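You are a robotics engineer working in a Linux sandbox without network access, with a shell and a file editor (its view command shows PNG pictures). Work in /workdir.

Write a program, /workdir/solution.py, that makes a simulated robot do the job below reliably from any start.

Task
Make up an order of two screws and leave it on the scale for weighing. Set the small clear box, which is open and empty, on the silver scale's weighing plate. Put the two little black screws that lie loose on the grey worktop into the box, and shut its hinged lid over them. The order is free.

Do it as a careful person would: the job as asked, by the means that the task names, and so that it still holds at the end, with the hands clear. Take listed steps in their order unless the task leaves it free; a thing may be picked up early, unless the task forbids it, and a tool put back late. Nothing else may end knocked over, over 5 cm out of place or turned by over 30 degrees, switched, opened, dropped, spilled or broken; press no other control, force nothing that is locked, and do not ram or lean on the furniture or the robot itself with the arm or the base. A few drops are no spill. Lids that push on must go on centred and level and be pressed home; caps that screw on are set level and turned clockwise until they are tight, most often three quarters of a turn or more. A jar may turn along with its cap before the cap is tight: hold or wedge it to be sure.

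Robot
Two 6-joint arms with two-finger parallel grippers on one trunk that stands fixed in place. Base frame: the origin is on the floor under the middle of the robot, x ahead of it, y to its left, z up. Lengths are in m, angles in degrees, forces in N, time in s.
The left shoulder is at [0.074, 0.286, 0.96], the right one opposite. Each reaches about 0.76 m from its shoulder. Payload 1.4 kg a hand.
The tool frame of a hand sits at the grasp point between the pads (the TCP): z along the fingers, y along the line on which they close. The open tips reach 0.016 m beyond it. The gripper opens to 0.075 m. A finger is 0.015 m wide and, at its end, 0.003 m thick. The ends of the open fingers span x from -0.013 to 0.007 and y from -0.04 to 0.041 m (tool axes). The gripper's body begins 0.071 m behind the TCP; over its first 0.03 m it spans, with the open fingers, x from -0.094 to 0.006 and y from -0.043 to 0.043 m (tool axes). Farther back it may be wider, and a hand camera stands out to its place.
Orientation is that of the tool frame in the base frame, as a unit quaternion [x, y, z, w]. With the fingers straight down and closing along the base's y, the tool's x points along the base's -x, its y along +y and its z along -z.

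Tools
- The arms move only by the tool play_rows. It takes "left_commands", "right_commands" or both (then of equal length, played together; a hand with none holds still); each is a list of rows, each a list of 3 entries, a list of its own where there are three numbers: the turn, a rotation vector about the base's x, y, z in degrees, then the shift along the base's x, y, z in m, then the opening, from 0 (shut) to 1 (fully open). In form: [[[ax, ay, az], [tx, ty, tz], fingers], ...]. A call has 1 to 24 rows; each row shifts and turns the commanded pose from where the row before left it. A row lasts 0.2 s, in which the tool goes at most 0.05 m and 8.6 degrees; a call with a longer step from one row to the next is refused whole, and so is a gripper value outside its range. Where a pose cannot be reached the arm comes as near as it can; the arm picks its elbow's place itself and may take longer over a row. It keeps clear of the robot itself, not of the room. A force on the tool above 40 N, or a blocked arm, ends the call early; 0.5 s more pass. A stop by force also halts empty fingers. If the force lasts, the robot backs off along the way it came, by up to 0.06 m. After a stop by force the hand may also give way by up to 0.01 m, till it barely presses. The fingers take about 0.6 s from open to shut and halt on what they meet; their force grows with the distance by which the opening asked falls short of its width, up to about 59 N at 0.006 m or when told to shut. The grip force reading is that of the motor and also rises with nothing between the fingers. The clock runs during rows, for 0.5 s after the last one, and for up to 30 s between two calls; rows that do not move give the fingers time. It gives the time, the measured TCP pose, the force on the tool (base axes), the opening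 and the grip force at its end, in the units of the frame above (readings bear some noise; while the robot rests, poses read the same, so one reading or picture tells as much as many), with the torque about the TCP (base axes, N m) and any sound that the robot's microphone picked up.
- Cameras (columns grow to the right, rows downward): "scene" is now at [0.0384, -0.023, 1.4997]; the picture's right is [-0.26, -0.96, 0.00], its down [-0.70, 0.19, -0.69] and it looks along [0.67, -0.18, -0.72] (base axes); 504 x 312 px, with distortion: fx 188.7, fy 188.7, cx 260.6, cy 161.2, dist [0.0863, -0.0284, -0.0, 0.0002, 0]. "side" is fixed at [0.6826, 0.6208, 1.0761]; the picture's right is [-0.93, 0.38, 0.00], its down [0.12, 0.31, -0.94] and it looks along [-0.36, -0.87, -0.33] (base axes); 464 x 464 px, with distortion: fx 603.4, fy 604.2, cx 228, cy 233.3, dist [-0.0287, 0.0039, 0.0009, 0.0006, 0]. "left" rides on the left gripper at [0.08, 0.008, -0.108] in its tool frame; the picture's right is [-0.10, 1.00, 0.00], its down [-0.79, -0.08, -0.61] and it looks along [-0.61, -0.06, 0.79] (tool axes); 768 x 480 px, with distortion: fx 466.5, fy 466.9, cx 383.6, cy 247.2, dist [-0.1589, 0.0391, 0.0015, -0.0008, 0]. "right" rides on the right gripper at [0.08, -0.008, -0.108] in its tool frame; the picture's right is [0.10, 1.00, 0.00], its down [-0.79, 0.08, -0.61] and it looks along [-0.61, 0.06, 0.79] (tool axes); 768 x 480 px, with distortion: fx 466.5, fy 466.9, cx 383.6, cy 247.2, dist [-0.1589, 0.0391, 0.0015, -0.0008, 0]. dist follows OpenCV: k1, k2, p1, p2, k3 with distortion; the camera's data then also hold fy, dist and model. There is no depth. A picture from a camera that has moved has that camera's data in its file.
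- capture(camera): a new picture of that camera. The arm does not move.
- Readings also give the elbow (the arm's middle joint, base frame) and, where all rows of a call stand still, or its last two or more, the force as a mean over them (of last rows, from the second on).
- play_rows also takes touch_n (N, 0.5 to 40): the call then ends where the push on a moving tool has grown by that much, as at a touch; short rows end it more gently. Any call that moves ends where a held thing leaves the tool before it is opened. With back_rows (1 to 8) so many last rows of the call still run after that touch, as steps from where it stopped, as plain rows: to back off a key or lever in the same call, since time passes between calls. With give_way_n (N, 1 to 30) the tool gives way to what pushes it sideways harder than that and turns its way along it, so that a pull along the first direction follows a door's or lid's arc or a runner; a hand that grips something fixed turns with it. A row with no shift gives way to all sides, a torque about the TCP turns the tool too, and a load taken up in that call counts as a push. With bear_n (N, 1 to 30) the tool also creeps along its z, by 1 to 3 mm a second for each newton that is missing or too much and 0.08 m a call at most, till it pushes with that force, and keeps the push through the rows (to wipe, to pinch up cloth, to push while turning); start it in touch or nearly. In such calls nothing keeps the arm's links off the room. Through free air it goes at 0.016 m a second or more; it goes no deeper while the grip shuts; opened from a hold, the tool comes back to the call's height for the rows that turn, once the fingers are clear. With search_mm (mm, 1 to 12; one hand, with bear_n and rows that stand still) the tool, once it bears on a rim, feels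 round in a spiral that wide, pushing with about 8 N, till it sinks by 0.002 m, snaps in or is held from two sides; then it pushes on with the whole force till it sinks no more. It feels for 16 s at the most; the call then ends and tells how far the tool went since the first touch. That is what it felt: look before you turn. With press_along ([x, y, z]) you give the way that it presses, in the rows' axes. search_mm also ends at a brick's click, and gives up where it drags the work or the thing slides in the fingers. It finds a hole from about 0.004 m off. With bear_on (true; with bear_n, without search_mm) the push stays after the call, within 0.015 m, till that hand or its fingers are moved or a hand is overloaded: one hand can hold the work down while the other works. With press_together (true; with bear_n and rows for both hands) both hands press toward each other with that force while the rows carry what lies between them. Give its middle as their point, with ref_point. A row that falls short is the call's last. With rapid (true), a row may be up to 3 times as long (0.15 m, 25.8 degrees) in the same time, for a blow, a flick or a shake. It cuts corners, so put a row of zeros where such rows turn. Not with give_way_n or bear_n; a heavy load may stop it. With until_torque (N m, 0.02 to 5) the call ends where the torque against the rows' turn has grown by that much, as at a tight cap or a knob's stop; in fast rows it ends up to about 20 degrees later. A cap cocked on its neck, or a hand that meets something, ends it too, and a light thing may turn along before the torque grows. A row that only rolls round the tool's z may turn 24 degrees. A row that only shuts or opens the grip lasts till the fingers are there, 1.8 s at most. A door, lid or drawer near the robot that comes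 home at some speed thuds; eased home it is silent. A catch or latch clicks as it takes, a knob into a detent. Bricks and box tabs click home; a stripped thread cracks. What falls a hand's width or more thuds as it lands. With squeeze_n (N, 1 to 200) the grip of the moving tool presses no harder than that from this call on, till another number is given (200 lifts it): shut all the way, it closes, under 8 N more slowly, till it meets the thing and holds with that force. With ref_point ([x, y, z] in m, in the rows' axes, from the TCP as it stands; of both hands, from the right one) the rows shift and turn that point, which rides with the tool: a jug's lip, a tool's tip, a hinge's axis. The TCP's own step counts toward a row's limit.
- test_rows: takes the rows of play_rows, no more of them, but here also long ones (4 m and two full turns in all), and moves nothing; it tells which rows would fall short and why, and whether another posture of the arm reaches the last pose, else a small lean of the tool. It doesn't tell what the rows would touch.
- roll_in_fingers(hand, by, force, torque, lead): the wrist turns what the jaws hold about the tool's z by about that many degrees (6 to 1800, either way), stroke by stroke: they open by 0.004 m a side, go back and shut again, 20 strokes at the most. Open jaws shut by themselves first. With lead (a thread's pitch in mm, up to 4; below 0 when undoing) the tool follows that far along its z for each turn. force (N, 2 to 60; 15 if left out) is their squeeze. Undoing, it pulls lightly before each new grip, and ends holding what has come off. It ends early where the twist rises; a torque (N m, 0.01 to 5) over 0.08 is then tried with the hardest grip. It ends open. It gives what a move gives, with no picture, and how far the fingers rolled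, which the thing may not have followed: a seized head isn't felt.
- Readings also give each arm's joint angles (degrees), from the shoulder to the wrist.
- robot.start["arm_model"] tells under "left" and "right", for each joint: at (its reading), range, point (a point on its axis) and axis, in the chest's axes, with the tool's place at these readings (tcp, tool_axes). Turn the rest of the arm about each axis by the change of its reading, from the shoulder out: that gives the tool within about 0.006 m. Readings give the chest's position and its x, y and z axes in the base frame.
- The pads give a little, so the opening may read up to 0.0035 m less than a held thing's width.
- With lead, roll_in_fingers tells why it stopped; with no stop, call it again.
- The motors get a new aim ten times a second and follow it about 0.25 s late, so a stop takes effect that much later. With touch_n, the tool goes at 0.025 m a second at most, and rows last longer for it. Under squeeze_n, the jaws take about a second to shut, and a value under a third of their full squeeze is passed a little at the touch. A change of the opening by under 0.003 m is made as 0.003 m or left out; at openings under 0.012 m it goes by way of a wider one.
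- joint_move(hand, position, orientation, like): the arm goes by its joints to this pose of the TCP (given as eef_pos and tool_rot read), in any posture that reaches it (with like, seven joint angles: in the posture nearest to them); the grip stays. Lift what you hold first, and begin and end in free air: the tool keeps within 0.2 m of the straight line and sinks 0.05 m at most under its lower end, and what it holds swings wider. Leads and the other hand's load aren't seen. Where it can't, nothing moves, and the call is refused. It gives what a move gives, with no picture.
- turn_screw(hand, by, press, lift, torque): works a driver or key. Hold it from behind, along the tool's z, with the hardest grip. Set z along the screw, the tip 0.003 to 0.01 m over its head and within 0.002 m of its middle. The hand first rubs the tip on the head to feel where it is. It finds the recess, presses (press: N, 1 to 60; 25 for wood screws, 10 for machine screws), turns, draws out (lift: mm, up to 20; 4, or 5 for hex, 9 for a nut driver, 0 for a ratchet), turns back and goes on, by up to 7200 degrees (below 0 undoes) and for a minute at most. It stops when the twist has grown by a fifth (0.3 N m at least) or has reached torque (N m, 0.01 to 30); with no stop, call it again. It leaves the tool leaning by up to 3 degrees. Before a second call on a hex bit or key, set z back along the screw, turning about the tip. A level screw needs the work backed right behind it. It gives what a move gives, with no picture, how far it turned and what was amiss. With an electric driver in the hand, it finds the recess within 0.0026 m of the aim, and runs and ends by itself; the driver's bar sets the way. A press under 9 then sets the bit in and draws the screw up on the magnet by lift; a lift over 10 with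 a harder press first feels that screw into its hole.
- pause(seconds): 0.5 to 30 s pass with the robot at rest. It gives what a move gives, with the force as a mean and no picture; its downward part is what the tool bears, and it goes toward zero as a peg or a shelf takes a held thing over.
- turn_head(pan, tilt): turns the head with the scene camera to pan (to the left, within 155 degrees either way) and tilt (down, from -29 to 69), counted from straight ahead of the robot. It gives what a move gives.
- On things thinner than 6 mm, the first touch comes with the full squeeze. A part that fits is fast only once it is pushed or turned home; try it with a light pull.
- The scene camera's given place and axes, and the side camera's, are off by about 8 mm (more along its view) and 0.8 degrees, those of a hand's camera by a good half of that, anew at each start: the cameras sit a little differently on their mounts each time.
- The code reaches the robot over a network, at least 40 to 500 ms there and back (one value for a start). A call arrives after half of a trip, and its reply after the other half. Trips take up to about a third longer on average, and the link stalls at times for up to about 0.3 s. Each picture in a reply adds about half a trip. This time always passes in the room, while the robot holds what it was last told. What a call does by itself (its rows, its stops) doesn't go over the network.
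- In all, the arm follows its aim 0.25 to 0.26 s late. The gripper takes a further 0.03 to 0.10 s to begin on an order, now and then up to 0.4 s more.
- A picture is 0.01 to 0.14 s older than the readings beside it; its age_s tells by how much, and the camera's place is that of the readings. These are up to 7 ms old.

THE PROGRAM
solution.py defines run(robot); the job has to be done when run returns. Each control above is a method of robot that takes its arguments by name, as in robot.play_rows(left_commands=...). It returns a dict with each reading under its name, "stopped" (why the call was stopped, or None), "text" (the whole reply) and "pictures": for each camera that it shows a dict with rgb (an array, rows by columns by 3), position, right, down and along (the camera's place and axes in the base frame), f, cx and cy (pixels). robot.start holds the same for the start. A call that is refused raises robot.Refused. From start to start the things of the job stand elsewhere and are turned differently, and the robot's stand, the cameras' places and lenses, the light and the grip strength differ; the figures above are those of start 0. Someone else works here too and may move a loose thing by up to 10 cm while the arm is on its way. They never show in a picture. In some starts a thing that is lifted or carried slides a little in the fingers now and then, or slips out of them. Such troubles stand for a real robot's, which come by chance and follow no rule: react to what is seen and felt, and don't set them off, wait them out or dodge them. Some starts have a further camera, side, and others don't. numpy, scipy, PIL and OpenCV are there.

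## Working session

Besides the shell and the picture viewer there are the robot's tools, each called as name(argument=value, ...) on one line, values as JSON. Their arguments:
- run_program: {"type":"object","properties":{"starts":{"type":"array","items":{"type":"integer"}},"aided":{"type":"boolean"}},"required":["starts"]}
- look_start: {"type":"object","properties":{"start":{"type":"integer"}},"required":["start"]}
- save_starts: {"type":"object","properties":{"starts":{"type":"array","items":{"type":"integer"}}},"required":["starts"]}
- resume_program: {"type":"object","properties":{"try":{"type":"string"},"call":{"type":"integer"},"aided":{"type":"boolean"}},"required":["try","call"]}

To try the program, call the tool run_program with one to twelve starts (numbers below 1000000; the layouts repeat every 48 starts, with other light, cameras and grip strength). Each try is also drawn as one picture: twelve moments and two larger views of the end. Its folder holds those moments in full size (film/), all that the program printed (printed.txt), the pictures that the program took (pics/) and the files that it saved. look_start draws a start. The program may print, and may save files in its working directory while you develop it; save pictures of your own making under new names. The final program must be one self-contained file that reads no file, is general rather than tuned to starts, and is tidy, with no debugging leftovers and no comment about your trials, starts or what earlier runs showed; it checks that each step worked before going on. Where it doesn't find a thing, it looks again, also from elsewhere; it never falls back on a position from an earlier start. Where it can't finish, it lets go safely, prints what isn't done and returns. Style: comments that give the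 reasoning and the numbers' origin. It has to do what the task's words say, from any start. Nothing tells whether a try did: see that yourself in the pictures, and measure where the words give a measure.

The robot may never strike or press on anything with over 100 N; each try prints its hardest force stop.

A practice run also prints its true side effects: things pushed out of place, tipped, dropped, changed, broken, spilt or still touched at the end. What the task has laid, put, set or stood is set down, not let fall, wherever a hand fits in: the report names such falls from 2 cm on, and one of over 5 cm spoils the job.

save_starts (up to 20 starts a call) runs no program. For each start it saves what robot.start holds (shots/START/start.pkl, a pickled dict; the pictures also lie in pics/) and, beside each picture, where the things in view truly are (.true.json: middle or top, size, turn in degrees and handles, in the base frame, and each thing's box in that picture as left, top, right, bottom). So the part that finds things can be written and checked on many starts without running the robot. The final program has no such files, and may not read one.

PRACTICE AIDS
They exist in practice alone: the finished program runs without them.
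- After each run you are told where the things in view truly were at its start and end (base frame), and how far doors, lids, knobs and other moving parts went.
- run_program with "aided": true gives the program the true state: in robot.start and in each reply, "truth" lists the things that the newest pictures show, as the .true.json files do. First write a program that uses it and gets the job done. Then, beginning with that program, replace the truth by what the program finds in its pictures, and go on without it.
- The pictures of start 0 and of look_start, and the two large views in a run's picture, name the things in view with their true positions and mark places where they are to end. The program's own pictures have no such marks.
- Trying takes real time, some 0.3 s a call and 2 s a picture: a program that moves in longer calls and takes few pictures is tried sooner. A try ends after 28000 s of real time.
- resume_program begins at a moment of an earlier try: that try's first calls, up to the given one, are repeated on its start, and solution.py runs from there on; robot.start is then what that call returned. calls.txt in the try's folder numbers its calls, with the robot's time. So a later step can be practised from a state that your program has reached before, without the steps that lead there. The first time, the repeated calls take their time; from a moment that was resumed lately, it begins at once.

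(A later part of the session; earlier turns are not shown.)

run_program(starts=[93,66,55,50])

```text
start 93: the program ran to its end; ended at 187 s after 92 calls; force stops 0; side effects: none; picture: runs/027_start93/film.png
truly, at the start (base frame, m): clear screw box middle [0.534, -0.24, 0.785], turned 32.0 degrees; kitchen scale pan top [0.636, -0.057, 0.798], turned -135.0 degrees; motor screw middle [0.369, -0.122, 0.783], turned 6.0 degrees; screw box top [0.534, -0.24, 0.784], turned 32.0 degrees; motor screw middle [0.707, 0.19, 0.783], turned 55.0 degrees; screw box lid middle [0.517, -0.212, 0.8], turned to 150.0 degrees (shut 0.0, open 150.0); kitchen scale tare button middle [0.524, -0.022, 0.799], slid to -0.0 (shut 0.0, open 0.002); top right parts cabinet drawer middle [0.657, -0.283, 1.015], slid to 0.0 (shut 0.0, open 0.125); middle right parts cabinet drawer middle [0.657, -0.283, 0.917], slid to 0.0 (shut 0.0, open 0.125); bottom right parts cabinet drawer middle [0.657, -0.283, 0.82], slid to 0.0 (shut 0.0, open 0.125); kitchen scale middle [0.624, -0.044, 0.789], turned -135.0 degrees; top third parts cabinet drawer middle [0.726, -0.215, 1.015], slid to 0.0 (shut 0.0, open 0.125); middle third parts cabinet drawer middle [0.726, -0.215, 0.917], slid to 0.0 (shut 0.0, open 0.125); bottom third parts cabinet drawer middle [0.726, -0.215, 0.82], slid to 0.0 (shut 0.0, open 0.125)
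truly, at the end (base frame, m): clear screw box middle [0.627, -0.037, 0.803], turned 152.0 degrees; kitchen scale pan top [0.636, -0.057, 0.798], turned -135.0 degrees; motor screw middle [0.63, -0.03, 0.804], turned -102.0 degrees; screw box top [0.627, -0.037, 0.802], turned 152.0 degrees; motor screw middle [0.729, 0.184, 0.783], turned 88.0 degrees; screw box lid middle [0.611, -0.065, 0.818], turned to 150.0 degrees (shut 0.0, open 150.0); top right parts cabinet drawer middle [0.657, -0.283, 1.015], slid to 0.0 (shut 0.0, open 0.125); middle right parts cabinet drawer middle [0.657, -0.283, 0.917], slid to -0.0 (shut 0.0, open 0.125); kitchen scale tare button middle [0.524, -0.022, 0.799], slid to -0.0 (shut 0.0, open 0.002); bottom right parts cabinet drawer middle [0.657, -0.283, 0.82], slid to 0.0 (shut 0.0, open 0.125); top third parts cabinet drawer middle [0.726, -0.215, 1.015], slid to 0.0 (shut 0.0, open 0.125); middle third parts cabinet drawer middle [0.726, -0.215, 0.917], slid to 0.0 (shut 0.0, open 0.125)
truly, parts that move: screw box lid turns from 0 (shut) to 150 (open) degrees: 150 at the start, 150 to 150 on the way, 150 at the end; kitchen scale tare button slides from 0 (shut) to 2 (open) mm: -0 at the start, -0 to -0 on the way, -0 at the end; top right parts cabinet drawer slides from 0 (shut) to 125 (open) mm: 0 at the start, 0 to 0 on the way, 0 at the end; middle right parts cabinet drawer slides from 0 (shut) to 125 (open) mm: 0 at the start, 0 to 0 on the way, -0 at the end; bottom right parts cabinet drawer slides from 0 (shut) to 125 (open) mm: 0 at the start, 0 to 0 on the way, 0 at the end; top third parts cabinet drawer slides from 0 (shut) to 125 (open) mm: 0 at the start, 0 to 0 on the way, 0 at the end; middle third parts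 cabinet drawer slides from 0 (shut) to 125 (open) mm: 0 at the start, 0 to 0 on the way, 0 at the end; bottom third parts cabinet drawer slides from 0 (shut) to 125 (open) mm: 0 at the start, 0 to 0 on the way, 0 at the end
#59 the screw isn't gripped as meant
Stopped, as a screw wasn't found. Not done: put both screws in; shut the lid.

start 66: the program ran to its end; ended at 387 s after 264 calls; force stops 0; side effects: none; picture: runs/027_start66/film.png
truly, at the start (base frame, m): clear screw box middle [0.536, -0.184, 0.785], turned 41.0 degrees; kitchen scale pan top [0.617, 0.082, 0.798], turned -135.0 degrees; motor screw middle [0.451, 0.088, 0.783], turned 51.0 degrees; screw box top [0.536, -0.184, 0.784], turned 41.0 degrees; motor screw middle [0.644, 0.242, 0.783], turned 110.0 degrees; screw box lid middle [0.515, -0.159, 0.8], turned to 150.0 degrees (shut 0.0, open 150.0); kitchen scale tare button middle [0.504, 0.117, 0.799], slid to -0.0 (shut 0.0, open 0.002); kitchen scale middle [0.604, 0.095, 0.789], turned -135.0 degrees
truly, at the end (base frame, m): clear screw box middle [0.612, 0.062, 0.803], turned 155.0 degrees; kitchen scale pan top [0.617, 0.082, 0.798], turned -135.0 degrees; motor screw middle [0.622, 0.063, 0.805], turned 72.0 degrees; screw box top [0.612, 0.062, 0.802], turned 155.0 degrees; motor screw middle [0.6, 0.076, 0.805], turned 77.0 degrees; screw box lid middle [0.612, 0.063, 0.81], turned to -0.0 degrees (shut 0.0, open 150.0); kitchen scale tare button middle [0.504, 0.117, 0.799], slid to -0.0 (shut 0.0, open 0.002); top right parts cabinet drawer middle [0.657, -0.213, 1.015], slid to 0.0 (shut 0.0, open 0.125); middle right parts cabinet drawer middle [0.657, -0.213, 0.917], slid to 0.0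 (shut 0.0, open 0.125); motor screw middle [0.638, -0.194, 0.795], turned -115.0 degrees; bottom right parts cabinet drawer middle [0.657, -0.213, 0.82], slid to 0.0 (shut 0.0, open 0.125); motor screw middle [0.656, -0.211, 0.795], turned -115.0 degrees; kitchen scale middle [0.604, 0.095, 0.789], turned -135.0 degrees
truly, parts that move: screw box lid turns from 0 (shut) to 150 (open) degrees: 150 at the start, -0 to 150 on the way, -0 at the end; kitchen scale tare button slides from 0 (shut) to 2 (open) mm: -0 at the start, -0 to -0 on the way, -0 at the end; top right parts cabinet drawer slides from 0 (shut) to 125 (open) mm: 0 at the start, 0 to 0 on the way, 0 at the end; middle right parts cabinet drawer slides from 0 (shut) to 125 (open) mm: 0 at the start, 0 to 0 on the way, 0 at the end; bottom right parts cabinet drawer slides from 0 (shut) to 125 (open) mm: 0 at the start, 0 to 0 on the way, 0 at the end; top third parts cabinet drawer slides from 0 (shut) to 125 (open) mm: 0 at the start, 0 to 0 on the way, 0 at the end; middle third parts cabinet drawer slides from 0 (shut) to 125 (open) mm: 0 at the start, 0 to 0 on the way, 0 at the end; bottom third parts cabinet drawer slides from 0 (shut) to 125 (open) mm: 0 at the start, 0 to 0 on the way, 0 at the end
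#17 the box isn't where it was
#29 the scale isn't where it was
#58 the scale isn't where it was
#91 the scale isn't where it was
#114 the screw isn't where it was
#144 the screw isn't gripped as meant
#148 the screw lies otherwise than it seemed
#199 the screw isn't where it was
#211 the screw isn't where it was
#219 the screw isn't where it was
#227 the screw isn't where it was

start 55: the program ran to its end; ended at 140 s after 96 calls; force stops 0; side effects: none; picture: runs/027_start55/film.png
truly, at the start (base frame, m): clear screw box middle [0.53, -0.173, 0.785], turned 89.0 degrees; kitchen scale pan top [0.578, 0.035, 0.798], turned -90.0 degrees; motor screw middle [0.449, -0.212, 0.783], turned 104.0 degrees; screw box top [0.53, -0.173, 0.784], turned 89.0 degrees; motor screw middle [0.658, 0.202, 0.783], turned -104.0 degrees; screw box lid middle [0.498, -0.172, 0.8], turned to 150.0 degrees (shut 0.0, open 150.0); kitchen scale tare button middle [0.474, -0.02, 0.799], slid to -0.0 (shut 0.0, open 0.002); kitchen scale middle [0.56, 0.035, 0.789], turned -90.0 degrees
truly, at the end (base frame, m): clear screw box middle [0.556, 0.021, 0.803], turned 151.0 degrees; kitchen scale pan top [0.578, 0.035, 0.798], turned -90.0 degrees; motor screw middle [0.544, 0.029, 0.804], turned 124.0 degrees; screw box top [0.556, 0.021, 0.802], turned 151.0 degrees; motor screw middle [0.568, 0.024, 0.805], turned -117.0 degrees; screw box lid middle [0.556, 0.022, 0.81], turned to -0.0 degrees (shut 0.0, open 150.0); bench brush middle [0.35, 0.59, 0.764], turned -80.0 degrees; kitchen scale tare button middle [0.474, -0.02, 0.799], slid to -0.0 (shut 0.0, open 0.002); cell tester middle [0.5, 0.57, 0.765], turned -99.0 degrees; kitchen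 scale middle [0.56, 0.035, 0.789], turned -90.0 degrees; battery tin middle [0.15, 0.67, 0.775], turned -90.0 degrees
truly, parts that move: screw box lid turns from 0 (shut) to 150 (open) degrees: 150 at the start, 0 to 150 on the way, -0 at the end; kitchen scale tare button slides from 0 (shut) to 2 (open) mm: -0 at the start, -0 to -0 on the way, -0 at the end; top drawer slides from 0 (shut) to 365 (open) mm: 0 at the start, 0 to 0 on the way, 0 at the end; middle right parts cabinet drawer slides from 0 (shut) to 125 (open) mm: 0 at the start, 0 to 0 on the way, 0 at the end; top right parts cabinet drawer slides from 0 (shut) to 125 (open) mm: 0 at the start, 0 to 0 on the way, 0 at the end; bottom right parts cabinet drawer slides from 0 (shut) to 125 (open) mm: 0 at the start, 0 to 0 on the way, 0 at the end; middle third parts cabinet drawer slides from 0 (shut) to 125 (open) mm: 0 at the start, 0 to 0 on the way, 0 at the end; top third parts cabinet drawer slides from 0 (shut) to 125 (open) mm: 0 at the start, 0 to 0 on the way, 0 at the end
#57 the screw isn't gripped as meant

start 50: the program ran to its end; ended at 150 s after 91 calls; force stops 0; side effects: none; picture: runs/027_start50/film.png
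truly, at the start (base frame, m): clear screw box middle [0.553, -0.19, 0.785], turned 24.0 degrees; kitchen scale pan top [0.478, 0.082, 0.798], turned -90.0 degrees; motor screw middle [0.428, -0.153, 0.783], turned -141.0 degrees; screw box top [0.553, -0.19, 0.784], turned 24.0 degrees; motor screw middle [0.382, 0.199, 0.783], turned -141.0 degrees; screw box lid middle [0.54, -0.161, 0.8], turned to 150.0 degrees (shut 0.0, open 150.0); kitchen scale tare button middle [0.374, 0.027, 0.799], slid to -0.0 (shut 0.0, open 0.002); kitchen scale middle [0.46, 0.082, 0.789], turned -90.0 degrees; top drawer middle [0.511, 0.01, 0.668], slid to 0.0 (shut 0.0, open 0.365); top right parts cabinet drawer middle [0.715, -0.136, 1.015], slid to 0.0 (shut 0.0, open 0.125); middle right parts cabinet drawer middle [0.715, -0.136, 0.917], slid to 0.0 (shut 0.0, open 0.125); bottom right parts cabinet drawer middle [0.715, -0.136, 0.82], slid to 0.0 (shut 0.0, open 0.125); top third parts cabinet drawer middle [0.715, -0.039, 1.015], slid to 0.0 (shut 0.0, open 0.125); middle third parts cabinet drawer middle [0.715, -0.039, 0.917], slid to 0.0 (shut 0.0, open 0.125); top second parts cabinet drawer middle [0.715, 0.058, 1.015], slid to 0.0 (shut 0.0, open 0.125); middle second parts cabinet drawer middle [0.715, 0.058, 0.917], slid to 0.0 (shut 0.0, open 0.125)
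truly, at the end (base frame, m): clear screw box middle [0.471, 0.087, 0.803], turned 33.0 degrees; kitchen scale pan top [0.478, 0.082, 0.798], turned -90.0 degrees; motor screw middle [0.48, 0.088, 0.805], turned -46.0 degrees; screw box top [0.471, 0.087, 0.802], turned 33.0 degrees; motor screw middle [0.459, 0.076, 0.804], turned -114.0 degrees; screw box lid middle [0.471, 0.086, 0.81], turned to 0.0 degrees (shut 0.0, open 150.0); kitchen scale middle [0.46, 0.082, 0.789], turned -90.0 degrees; kitchen scale tare button middle [0.374, 0.027, 0.799], slid to -0.0 (shut 0.0, open 0.002); bench brush middle [0.25, 0.59, 0.764], turned -80.0 degrees; cell tester middle [0.4, 0.57, 0.765], turned -99.0 degrees; steel parts dish middle [0.545, 0.45, 0.767], turned -90.0 degrees; aa battery middle [0.523, 0.588, 0.757], turned 8.0 degrees; motor screw middle [0.688, 0.155, 0.892], turned -70.0 degrees; aa battery middle [0.5, 0.616, 0.757], turned -18.0 degrees; battery pack middle [0.395, 0.67, 0.764], turned 13.0 degrees; top right parts cabinet drawer middle [0.715, -0.136, 1.015], slid to 0.0 (shut 0.0, open 0.125)
truly, parts that move: screw box lid turns from 0 (shut) to 150 (open) degrees: 150 at the start, 0 to 150 on the way, 0 at the end; kitchen scale tare button slides from 0 (shut) to 2 (open) mm: -0 at the start, -0 to -0 on the way, -0 at the end; top drawer slides from 0 (shut) to 365 (open) mm: 0 at the start, 0 to 0 on the way, 0 at the end; top right parts cabinet drawer slides from 0 (shut) to 125 (open) mm: 0 at the start, 0 to 0 on the way, 0 at the end; middle right parts cabinet drawer slides from 0 (shut) to 125 (open) mm: 0 at the start, 0 to 0 on the way, 0 at the end; bottom right parts cabinet drawer slides from 0 (shut) to 125 (open) mm: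 0 at the start, 0 to 0 on the way, 0 at the end; top third parts cabinet drawer slides from 0 (shut) to 125 (open) mm: 0 at the start, 0 to 0 on the way, 0 at the end; middle third parts cabinet drawer slides from 0 (shut) to 125 (open) mm: 0 at the start, 0 to 0 on the way, 0 at the end
```

```bash
cd /workdir && ls && wc -l src/*.py && cat src/a_base.py src/b_map.py
```

```text
build.py
dev.py
exp
lagv.py
mkviews.py
mont.py
n.sh
old
pics
pv.py
runs
shots
solution.py
src
src_v1
start0
summ.py
t1.py
t10.py
t11.py
t12.py
t13.py
t14.py
t15.py
t16.py
t17.py
t18.py
t19.py
t2.py
t3.py
t4.py
t5.py
t6.py
t7.py
t8.py
t9.py
v
  161 src/a_base.py
  251 src/b_map.py
  302 src/c_find.py
  221 src/d_arm.py
  158 src/e_plan.py
  398 src/f_job.py
   59 src/z_tap.py
 1550 total
from contextlib import suppress
from itertools import product
from typing import NamedTuple

import cv2
import numpy as np
from scipy.ndimage import map_coordinates
from scipy.optimize import minimize
from scipy.spatial.transform import Rotation

UP = np.array([0.0, 0.0, 1.0])
TOP = 0.78
TIP = np.array([0.006, 0.0, 0.016])
FINGER = np.array([[6, 10.9, -20], [6, 6.7, -8], [6, 4.7, 4], [6, 2.5, 16], [6, 0, 16],
                   [-5, 0, 16], [-15.7, 0, 5], [-24.1, 0, -7]]) * 1e-3


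def turn(vector):
    """Rotation matrix of a rotation vector in degrees."""
    return cv2.Rodrigues(np.radians(np.asarray(vector, float)))[0]


def turn_of(matrix):
    """Rotation vector, in degrees, of a rotation matrix."""
    return Rotation.from_matrix(matrix).as_rotvec(degrees=True)


def norm(vector):
    return float(np.linalg.norm(vector))


def wrap(angle, period=360.0):
    return (angle + period / 2) % period - period / 2


def blur(image, sigma):
    return cv2.GaussianBlur(image, (0, 0), sigma)


def disc(radius):
    return cv2.getStructuringElement(cv2.MORPH_ELLIPSE, (2 * radius + 1,) * 2)


def cross(a, b):
    return np.array([a[1] * b[2] - a[2] * b[1], a[2] * b[0] - a[0] * b[2], a[0] * b[1] - a[1] * b[0]])


def angle_about(axis, a, b):
    """Angle that turns a into b about the axis."""
    a, b = a - axis * (a @ axis), b - axis * (b @ axis)
    return np.degrees(np.arctan2(axis @ cross(a, b), a @ b))


def ahead(heading):
    return turn([0, 0, heading])[:, 0]


def attitude(heading, lean=0.0, bank=0.0):
    return turn([0, 0, heading]) @ turn([bank, 0, 0]) @ turn([0, -lean, 0]) @ np.diag([-1.0, 1.0, -1.0])


class Kinematics:
    """One arm's joints, from the robot's own arm model (its third entry is a dummy joint)."""

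    JOINTS = [0, 1, 3, 4, 5, 6]

    def __init__(self, model, chest):
        self.at = np.array(model["at"])[self.JOINTS]
        self.range = np.array(model["range"])[self.JOINTS]
        self.points = np.array(model["point"])[self.JOINTS] + chest
        axes = np.array(model["axis"])[self.JOINTS]
        self.axes = axes / np.linalg.norm(axes, axis=1)[:, None]
        self.tcp = np.array(model["tcp"]) + chest
        self.tool = Rotation.from_matrix(np.array(model["tool_axes"]).T).as_matrix()
        roll_point, roll_axis = self.points[5], self.axes[5]
        self.wrist = roll_point + roll_axis * ((self.points[4] - roll_point) @ roll_axis)

    def links(self, joints):
        """How each link has moved from the model's posture, as (rotation, shift)."""
        rotation, shift, moves = np.eye(3), np.zeros(3), []
        for point, axis, change in zip(self.points, self.axes, joints - self.at):
            step = turn(axis * change)
            shift, rotation = shift + rotation @ (point - step @ point), rotation @ step
            moves.append((rotation, shift))
        return moves

    def forward(self, joints):
        rotation, shift = self.links(joints)[-1]
        return rotation @ self.tcp + shift, rotation @ self.tool

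    def inverse(self, tcp, tool):
        """Joint angles (elbow up) for a tool pose; beyond the arm's length, those of the stretched arm."""
        axes, points, pitch_axis = self.axes, self.points, self.axes[1]
        total = tool @ self.tool.T
        wrist = tcp + total @ (self.wrist - self.tcp)
        swing = angle_about(axes[0], self.wrist - points[0], wrist - points[0])
        back = turn(-swing * axes[0])
        wrist, total = back @ (wrist - points[0]) + points[0], back @ total
        roll_axis = total @ axes[5]
        yaw_axis = cross(pitch_axis, roll_axis) * np.sign(cross(pitch_axis, axes[5]) @ axes[4])
        pitch = angle_about(pitch_axis, axes[4], yaw_axis)
        pitched = turn(pitch * pitch_axis)
        yaw = angle_about(axes[4], axes[5], pitched.T @ roll_axis)
        roll = angle_about(axes[5], axes[4], turn(-yaw * axes[4]) @ pitched.T @ total @ axes[4])
        spans = np.array([wrist - pitched @ (self.wrist - points[3]) - points[1],
                          points[2] - points[1], points[3] - points[2]])
        goal, upper, fore = spans - np.outer(spans @ pitch_axis, pitch_axis)
        cosine = (goal @ goal - upper @ upper - fore @ fore) / (2 * norm(upper) * norm(fore))
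        bend = angle_about(pitch_axis, upper, fore)
        elbow = np.sign(bend) * np.degrees(np.arccos(np.clip(cosine, -1, 1))) - bend
        shoulder = angle_about(pitch_axis, upper + turn(elbow * pitch_axis) @ fore, goal)
        return self.at + [swing, shoulder, elbow, pitch - shoulder - elbow, yaw, roll]

    def weight_moments(self, joints):
        """Rough moments (N m) of the arm's own weight about its joints."""
        moves = self.links(joints)
        masses = [(2, 1.2, (self.points[2] + self.points[3]) / 2), (3, 0.8, self.points[4]),
                  (5, 0.9, self.wrist + 0.06 * self.tool[:, 2])]
        moments = np.zeros(6)
        for link, mass, centre in masses:
            centre = moves[link][0] @ centre + moves[link][1]
            for j in range(link + 1):
                arm = centre - moves[j][0] @ self.points[j] - moves[j][1]
                axis = moves[j][0] @ self.axes[j]
                moments[j] += 9.8 * mass * (arm[0] * axis[1] - arm[1] * axis[0])
        return moments


class Calibration:
    """What lies between one arm's readings and the truth."""

    SPREAD = np.r_[[1.5, 1.0, 1.0, 2.5, 2.5, 2.5], [0.1, 0.1, 0.5, 0.5], [0.5] * 3, [0.0003, 0.0003, 0.0006]]

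    def __init__(self, kinematics, picture, tcp, tool):
        self.kinematics = kinematics
        place, axes = camera_pose(picture)
        self.given_place, self.given_axes = tool.T @ (place - tcp), tool.T @ axes
        self.tip_seen = (TIP - self.given_place) @ self.given_axes
        self.errors = np.zeros(len(self.SPREAD))

    def slack(self, moments, errors):
        return errors[:6] + np.r_[0, errors[6:10], 0] * moments

    def mount(self, errors=None):
        errors = self.errors if errors is None else errors
        axes = self.given_axes @ turn(errors[10:13])
        return TIP - axes @ (self.tip_seen + errors[13:16]), axes

    def true_pose(self, tcp, tool):
        joints = self.kinematics.inverse(tcp, tool)
        return self.kinematics.forward(joints + self.slack(self.kinematics.weight_moments(joints), self.errors))

    def joints_for(self, tcp, tool):
        """What the joints read when the tool truly has this pose."""
        joints = self.kinematics.inverse(tcp, tool)
        return joints - self.slack(self.kinematics.weight_moments(joints), self.errors)


def camera_pose(picture):
    axes = np.array([picture["right"], picture["down"], picture["along"]], float).T
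    return np.array(picture["position"], float), Rotation.from_matrix(axes).as_matrix()


GRID = 0.001
GRID_X, GRID_Y = np.meshgrid(np.arange(0.24, 0.82, GRID), np.arange(-0.38, 0.40, GRID))
GRID_POINTS = np.dstack([GRID_X, GRID_Y, np.full_like(GRID_X, TOP)]).astype(np.float32)


class View:
    """A hand camera's picture, with the best estimate of where it was taken from."""

    def __init__(self, picture, calibration, gap, loaded=False):
        self.rgb, self.calibration, self.gap, self.loaded = picture["rgb"], calibration, gap, loaded
        self.focal = picture["f"]
        self.matrix = np.array([[picture["f"], 0, picture["cx"]],
                                [0, picture.get("fy", picture["f"]), picture["cy"]], [0, 0, 1.0]])
        self.distortion = np.array(picture.get("dist", [0] * 5), float)
        place, axes = camera_pose(picture)
        tool = axes @ calibration.given_axes.T
        self.joints = calibration.kinematics.inverse(place - tool @ calibration.given_place, tool)
        self.moments = calibration.kinematics.weight_moments(self.joints)
        self.place, self.axes = self.predicted(calibration.errors)
        self.grey = np.log(self.rgb.astype(np.float32).mean(2) + 8)
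        self.mask_hand(8)
        self.matches = 0

    def predicted(self, errors):
        """The camera's pose by the arm's calibration alone."""
        tcp, tool = self.calibration.kinematics.forward(self.joints + self.calibration.slack(self.moments, errors))
        place, axes = self.calibration.mount(errors)
        return tcp + tool @ place, tool @ axes

    def pixels(self, seen):
        """Pixels of points given in the camera's axes."""
        depth = np.maximum(seen[..., 2], 1e-4)
        x, y = np.clip(seen[..., 0] / depth, -1.4, 1.4), np.clip(seen[..., 1] / depth, -1.4, 1.4)
        k1, k2, p1, p2, k3 = self.distortion.tolist()
        (fx, _, cx), (_, fy, cy), _ = self.matrix.tolist()
        r = x * x + y * y
        gain = 1 + r * (k1 + r * (k2 + r * k3))
        return np.stack([fx * (x * gain + 2 * p1 * x * y + p2 * (r + 2 * x * x)) + cx,
                         fy * (y * gain + p1 * (r + 2 * y * y) + 2 * p2 * x * y) + cy], -1)

    def project(self, points):
        return self.pixels((points - self.place.astype(points.dtype)) @ self.axes.astype(points.dtype))

    def back_project(self, pixels, height):
        flat = cv2.undistortPointsIter(np.asarray(pixels, float).reshape(-1, 1, 2), self.matrix, self.distortion,
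                                       None, None, (cv2.TERM_CRITERIA_COUNT, 20, 0))[:, 0]
        return hit_plane(self.place, self.axes, np.c_[flat, np.ones(len(flat))], height)

    def mask_hand(self, margin):
        """Mark the pixels that the fingers and the gripper's body leave free."""
        place, axes = self.calibration.mount()
        tip = [(x, y, z) for x, y, z in FINGER[1:7]]
        root = [(0.006, 0, -0.008), (0.006, 0.0067, -0.008), (0.008, 0.027, -0.048), (0.008, 0.027, -0.066),
                (0.008, 0, -0.066), (-0.0157, 0, 0.005), (-0.08, 0, -0.06), (-0.08, 0.027, -0.06)]
        parts = [(np.array(part) + [0, self.gap / 2, 0]) * [1, side, 1] for part in (tip, root) for side in (-1, 1)]
        parts.append(np.array([(x, y, z) for x in (0.008, -0.05) for y in (-0.065, 0.065) for z in (-0.056, -0.09)]))
        free = np.ones(self.grey.shape, np.uint8)
        for part in parts:
            cv2.fillConvexPoly(free, cv2.convexHull(self.pixels((part - place) @ axes).astype(np.int32)), 0)
        self.free = cv2.erode(free, disc(margin))

    def flatten(self):
        """Lay the picture flat on the worktop and keep only its speckle."""
        pixels = self.project(GRID_POINTS)
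        distance = np.linalg.norm(GRID_POINTS - self.place.astype(np.float32), axis=2)
        pixel_size = distance / np.float32(self.focal)
        self.seen = cv2.remap(self.free, pixels, None, cv2.INTER_NEAREST) > 0
        self.seen &= pixel_size * distance / (self.place[2] - TOP) < 3 * GRID
        near = np.clip(2 - pixel_size / (0.3 * GRID), 0, 1)
        fine, coarse = (cv2.remap(blur(self.grey, s), pixels, None, cv2.INTER_LINEAR) for s in (0.7, 2.0))
        weight = self.seen.astype(np.float32)
        flat = (fine + (coarse - fine) * near) * weight
        band = (blur(flat, 0.7) / (blur(weight, 0.7) + 1e-6) - blur(flat, 2.5) / (blur(weight, 2.5) + 1e-6)) * weight
        self.speckle = band / (np.sqrt(blur(band * band, 4)) + np.float32(0.005))
        energy = np.sqrt(blur(band * band, 4))
        self.worktop = self.seen & (energy > 0.008) & (energy < 0.05)
        self.flattened_from = self.place.copy(), self.axes.copy()

    def rays_of(self, cells):
        points = np.c_[GRID_X[0, 0] + cells[:, 0] * GRID, GRID_Y[0, 0] + cells[:, 1] * GRID, np.full(len(cells), TOP)]
        seen = (points - self.flattened_from[0]) @ self.flattened_from[1]
        return seen / seen[:, 2:]


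def hit_plane(place, axes, rays, height):
    directions = rays @ axes.T
    return place + directions * ((height - place[2]) / np.minimum(directions[:, 2], -1e-3))[:, None]


def sample(image, pixels, order=1):
    return map_coordinates(image, [pixels[..., 1], pixels[..., 0]], order=order)


def climb(score, start, steps):
    """The nearest maximum of a score, and its value."""
    start, steps = np.asarray(start, float), np.asarray(steps, float)
    simplex = np.r_[np.zeros((1, len(start))), np.eye(len(start))]
    best = minimize(lambda x: -score(start + x * steps), simplex[0], method="Nelder-Mead",
                    options=dict(initial_simplex=simplex, xatol=0.05, fatol=1e-3))
    return start + best.x * steps, -best.fun


def measure_fingertips(views):
    """Fit the fingers' outline to one hand's pictures: that gives the camera's true seat."""
    calibration = views[0].calibration
    share = np.linspace(0.12, 0.88, 5)[:, None, None]
    points = (FINGER[:-1] + share * np.diff(FINGER, axis=0)).reshape(-1, 3)
    along = np.tile(np.diff(FINGER, axis=0), (len(share), 1)) * 0.01
    edges = []
    for view in views:
        smooth = blur(view.grey, 1.0)
        slopes = cv2.Sobel(smooth, -1, 1, 0) / 8, cv2.Sobel(smooth, -1, 0, 1) / 8
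        for side in (-1, 1):
            outline = (points + [0, view.gap / 2, 0]) * [1, side, 1]
            seen = (outline - calibration.given_place) @ calibration.given_axes
            step = view.pixels(seen + (along * [side, 1, side]) @ calibration.given_axes) - view.pixels(seen)
            outward = np.c_[-step[:, 1], step[:, 0]] / np.linalg.norm(step, axis=1)[:, None]
            edges.append((view, seen, outward, slopes))

    def score(shift, order=1):
        total = 0
        for view, seen, outward, slopes in edges:
            pixels = view.pixels(seen + shift[..., None, :])
            rise = sample(slopes[0], pixels, order) * outward[:, 0] + sample(slopes[1], pixels, order) * outward[:, 1]
            total = total + np.tanh(np.maximum(rise, -0.5 * rise) / 0.06).mean(-1)
        return total / len(edges)

    across = np.arange(-16, 16.1, 0.7)
    shifts = np.stack(np.meshgrid(across, across, np.arange(-15, 15.1, 3)), -1).reshape(-1, 3) * 1e-3
    shift, quality = climb(score, shifts[np.argmax(score(shifts, 0))], [3e-4, 3e-4, 1e-3])
    calibration.tip_seen = (TIP - calibration.given_place) @ calibration.given_axes + shift
    return quality


def match_speckle(a, b, reach):
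    """Rays of both views to the same worktop spots, searched within reach cells."""
    half, pitch = 12, 14
    inside = cv2.erode(a.seen.astype(np.uint8), np.ones((2 * half + 1,) * 2, np.uint8), borderValue=0) > 0
    pad = reach + half
    other = cv2.copyMakeBorder(b.speckle, pad, pad, pad, pad, cv2.BORDER_CONSTANT)
    pairs = []
    for i, j in np.argwhere((inside & b.seen)[::pitch, ::pitch]) * pitch:
        patch = a.speckle[i - half:i + half + 1, j - half:j + half + 1]
        likeness = cv2.matchTemplate(other[i:i + 2 * pad + 1, j:j + 2 * pad + 1], patch, cv2.TM_CCOEFF_NORMED)
        _, peak, _, (u, v) = cv2.minMaxLoc(likeness)
        if peak < 0.45 or min(u, v) < 1 or max(u, v) > 2 * reach - 1:
            continue
        row, column = likeness[v, u - 1:u + 2].copy(), likeness[v - 1:v + 2, u].copy()
        likeness[max(v - 3, 0):v + 4, max(u - 3, 0):u + 4] = 0
        if likeness.max() < 0.8 * peak:
            du, dv = ((s[2] - s[0]) / (2 * (2 * s[1] - s[0] - s[2]) + 1e-6) for s in (row, column))
            pairs.append([j, i, j + u - reach + du, i + v - reach + dv])
    if len(pairs) < 8:
        return None
    pairs = np.array(pairs)
    _, agree = cv2.findHomography(pairs[:, :2], pairs[:, 2:], cv2.RANSAC, 1.0)
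    pairs = pairs[agree[:, 0] > 0]
    return (a.rays_of(pairs[:, :2]), b.rays_of(pairs[:, 2:])) if len(pairs) >= 8 else None


class WorktopMap:
    """Ties all pictures together by the worktop's speckle, and calibrates both arms with them."""

    def __init__(self, calibrations):
        self.calibrations, self.views, self.links = calibrations, [], []

    def begin(self, views):
        self.views = list(views)
        for reach in (45, 8):
            for view in views:
                view.flatten()
            self.links = []
            for k, view in enumerate(views):
                self.link(view, views[:k], reach, len(views))
            self.adjust(views)
        for view in views:
            view.flatten()

    def add(self, view):
        known = [v for v in self.views if v.matches >= 60 and norm(v.place - view.place) > 0.05]
        self.views.append(view)
        for reach in (20, 6):
            self.links = [link for link in self.links if link[0] is not view]
            view.flatten()
            self.link(view, known, reach, 3)
            self.adjust([view])
        view.flatten()

    def link(self, view, others, reach, most):
        view.matches = 0
        for other in sorted(others, key=lambda v: -np.count_nonzero(v.seen & view.seen))[:most]:
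            rays = match_speckle(view, other, reach)
            if rays:
                self.links.append((view, other, *rays))
                view.matches += len(rays[0])
                other.matches += len(rays[0])

    def adjust(self, views):
        """Gauss-Newton over these views' poses and both arms' calibration."""
        size = len(Calibration.SPREAD)
        slots = {c: np.arange(size) + size * k for k, c in enumerate(self.calibrations)}
        slots.update({v: np.arange(6) + size * len(self.calibrations) + 6 * k for k, v in enumerate(views)})
        count = size * len(self.calibrations) + 6 * len(views)
        unit = np.array([0.001] * 3 + [0.2] * 3)

        def nudged(view, step):
            step = step * unit
            return view.place + step[:3], turn(step[3:]) @ view.axes

        def accumulate(residual, owners, sizes, softness):
            """Add one group of residuals, with numeric derivatives and outliers weighed down."""
            zero = np.zeros(sum(sizes))
            value = residual(*np.split(zero, sizes[:1]))
            active = np.concatenate([np.full(n, o in slots) for o, n in zip(owners, sizes)])
            index = np.concatenate([slots[o] for o in owners if o in slots])
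            slope = np.array([residual(*np.split(step * 0.01, sizes[:1])) - value
                              for step in np.eye(len(zero))[active]]) / 0.01
            weight = 1 / np.sqrt(1 + (value / softness) ** 2)
            normal[np.ix_(index, index)] += (slope * weight) @ slope.T
            gradient[index] += (slope * weight) @ value

        for _ in range(12):
            normal, gradient = np.zeros((count, count)), np.zeros(count)
            for calibration in self.calibrations:
                normal[slots[calibration], slots[calibration]] += 1
                gradient[slots[calibration]] += calibration.errors / calibration.SPREAD
            for view in self.views:
                def off_model(errors, step):
                    place, axes = nudged(view, step)
                    expected = view.predicted(view.calibration.errors + errors * Calibration.SPREAD)
                    off = np.r_[(place - expected[0]) / 0.0005, turn_of(axes @ expected[1].T) / 0.2]
                    return off / (5 if view.loaded else 1)
                if view.matches or view in slots:
                    accumulate(off_model, (view.calibration, view), (size, 6), 3.0)
            for a, b, rays_a, rays_b in self.links:
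                def mismatch(step_a, step_b):
                    pose_a, pose_b = nudged(a, step_a), nudged(b, step_b)
                    in_b = (hit_plane(*pose_a, rays_a, TOP) - pose_b[0]) @ pose_b[1]
                    in_a = (hit_plane(*pose_b, rays_b, TOP) - pose_a[0]) @ pose_a[1]
                    return np.r_[in_b / in_b[:, 2:] - rays_b, in_a / in_a[:, 2:] - rays_a][:, :2].ravel() * a.focal / 1.5
                if a in slots or b in slots:
                    accumulate(mismatch, (a, b), (6, 6), 0.7)
            change = -np.linalg.solve(normal, gradient)
            for calibration in self.calibrations:
                calibration.errors += change[slots[calibration]] * calibration.SPREAD
            for view in views:
                view.place, view.axes = nudged(view, change[slots[view]])
            if np.abs(change).max() < 0.05:
                break
```

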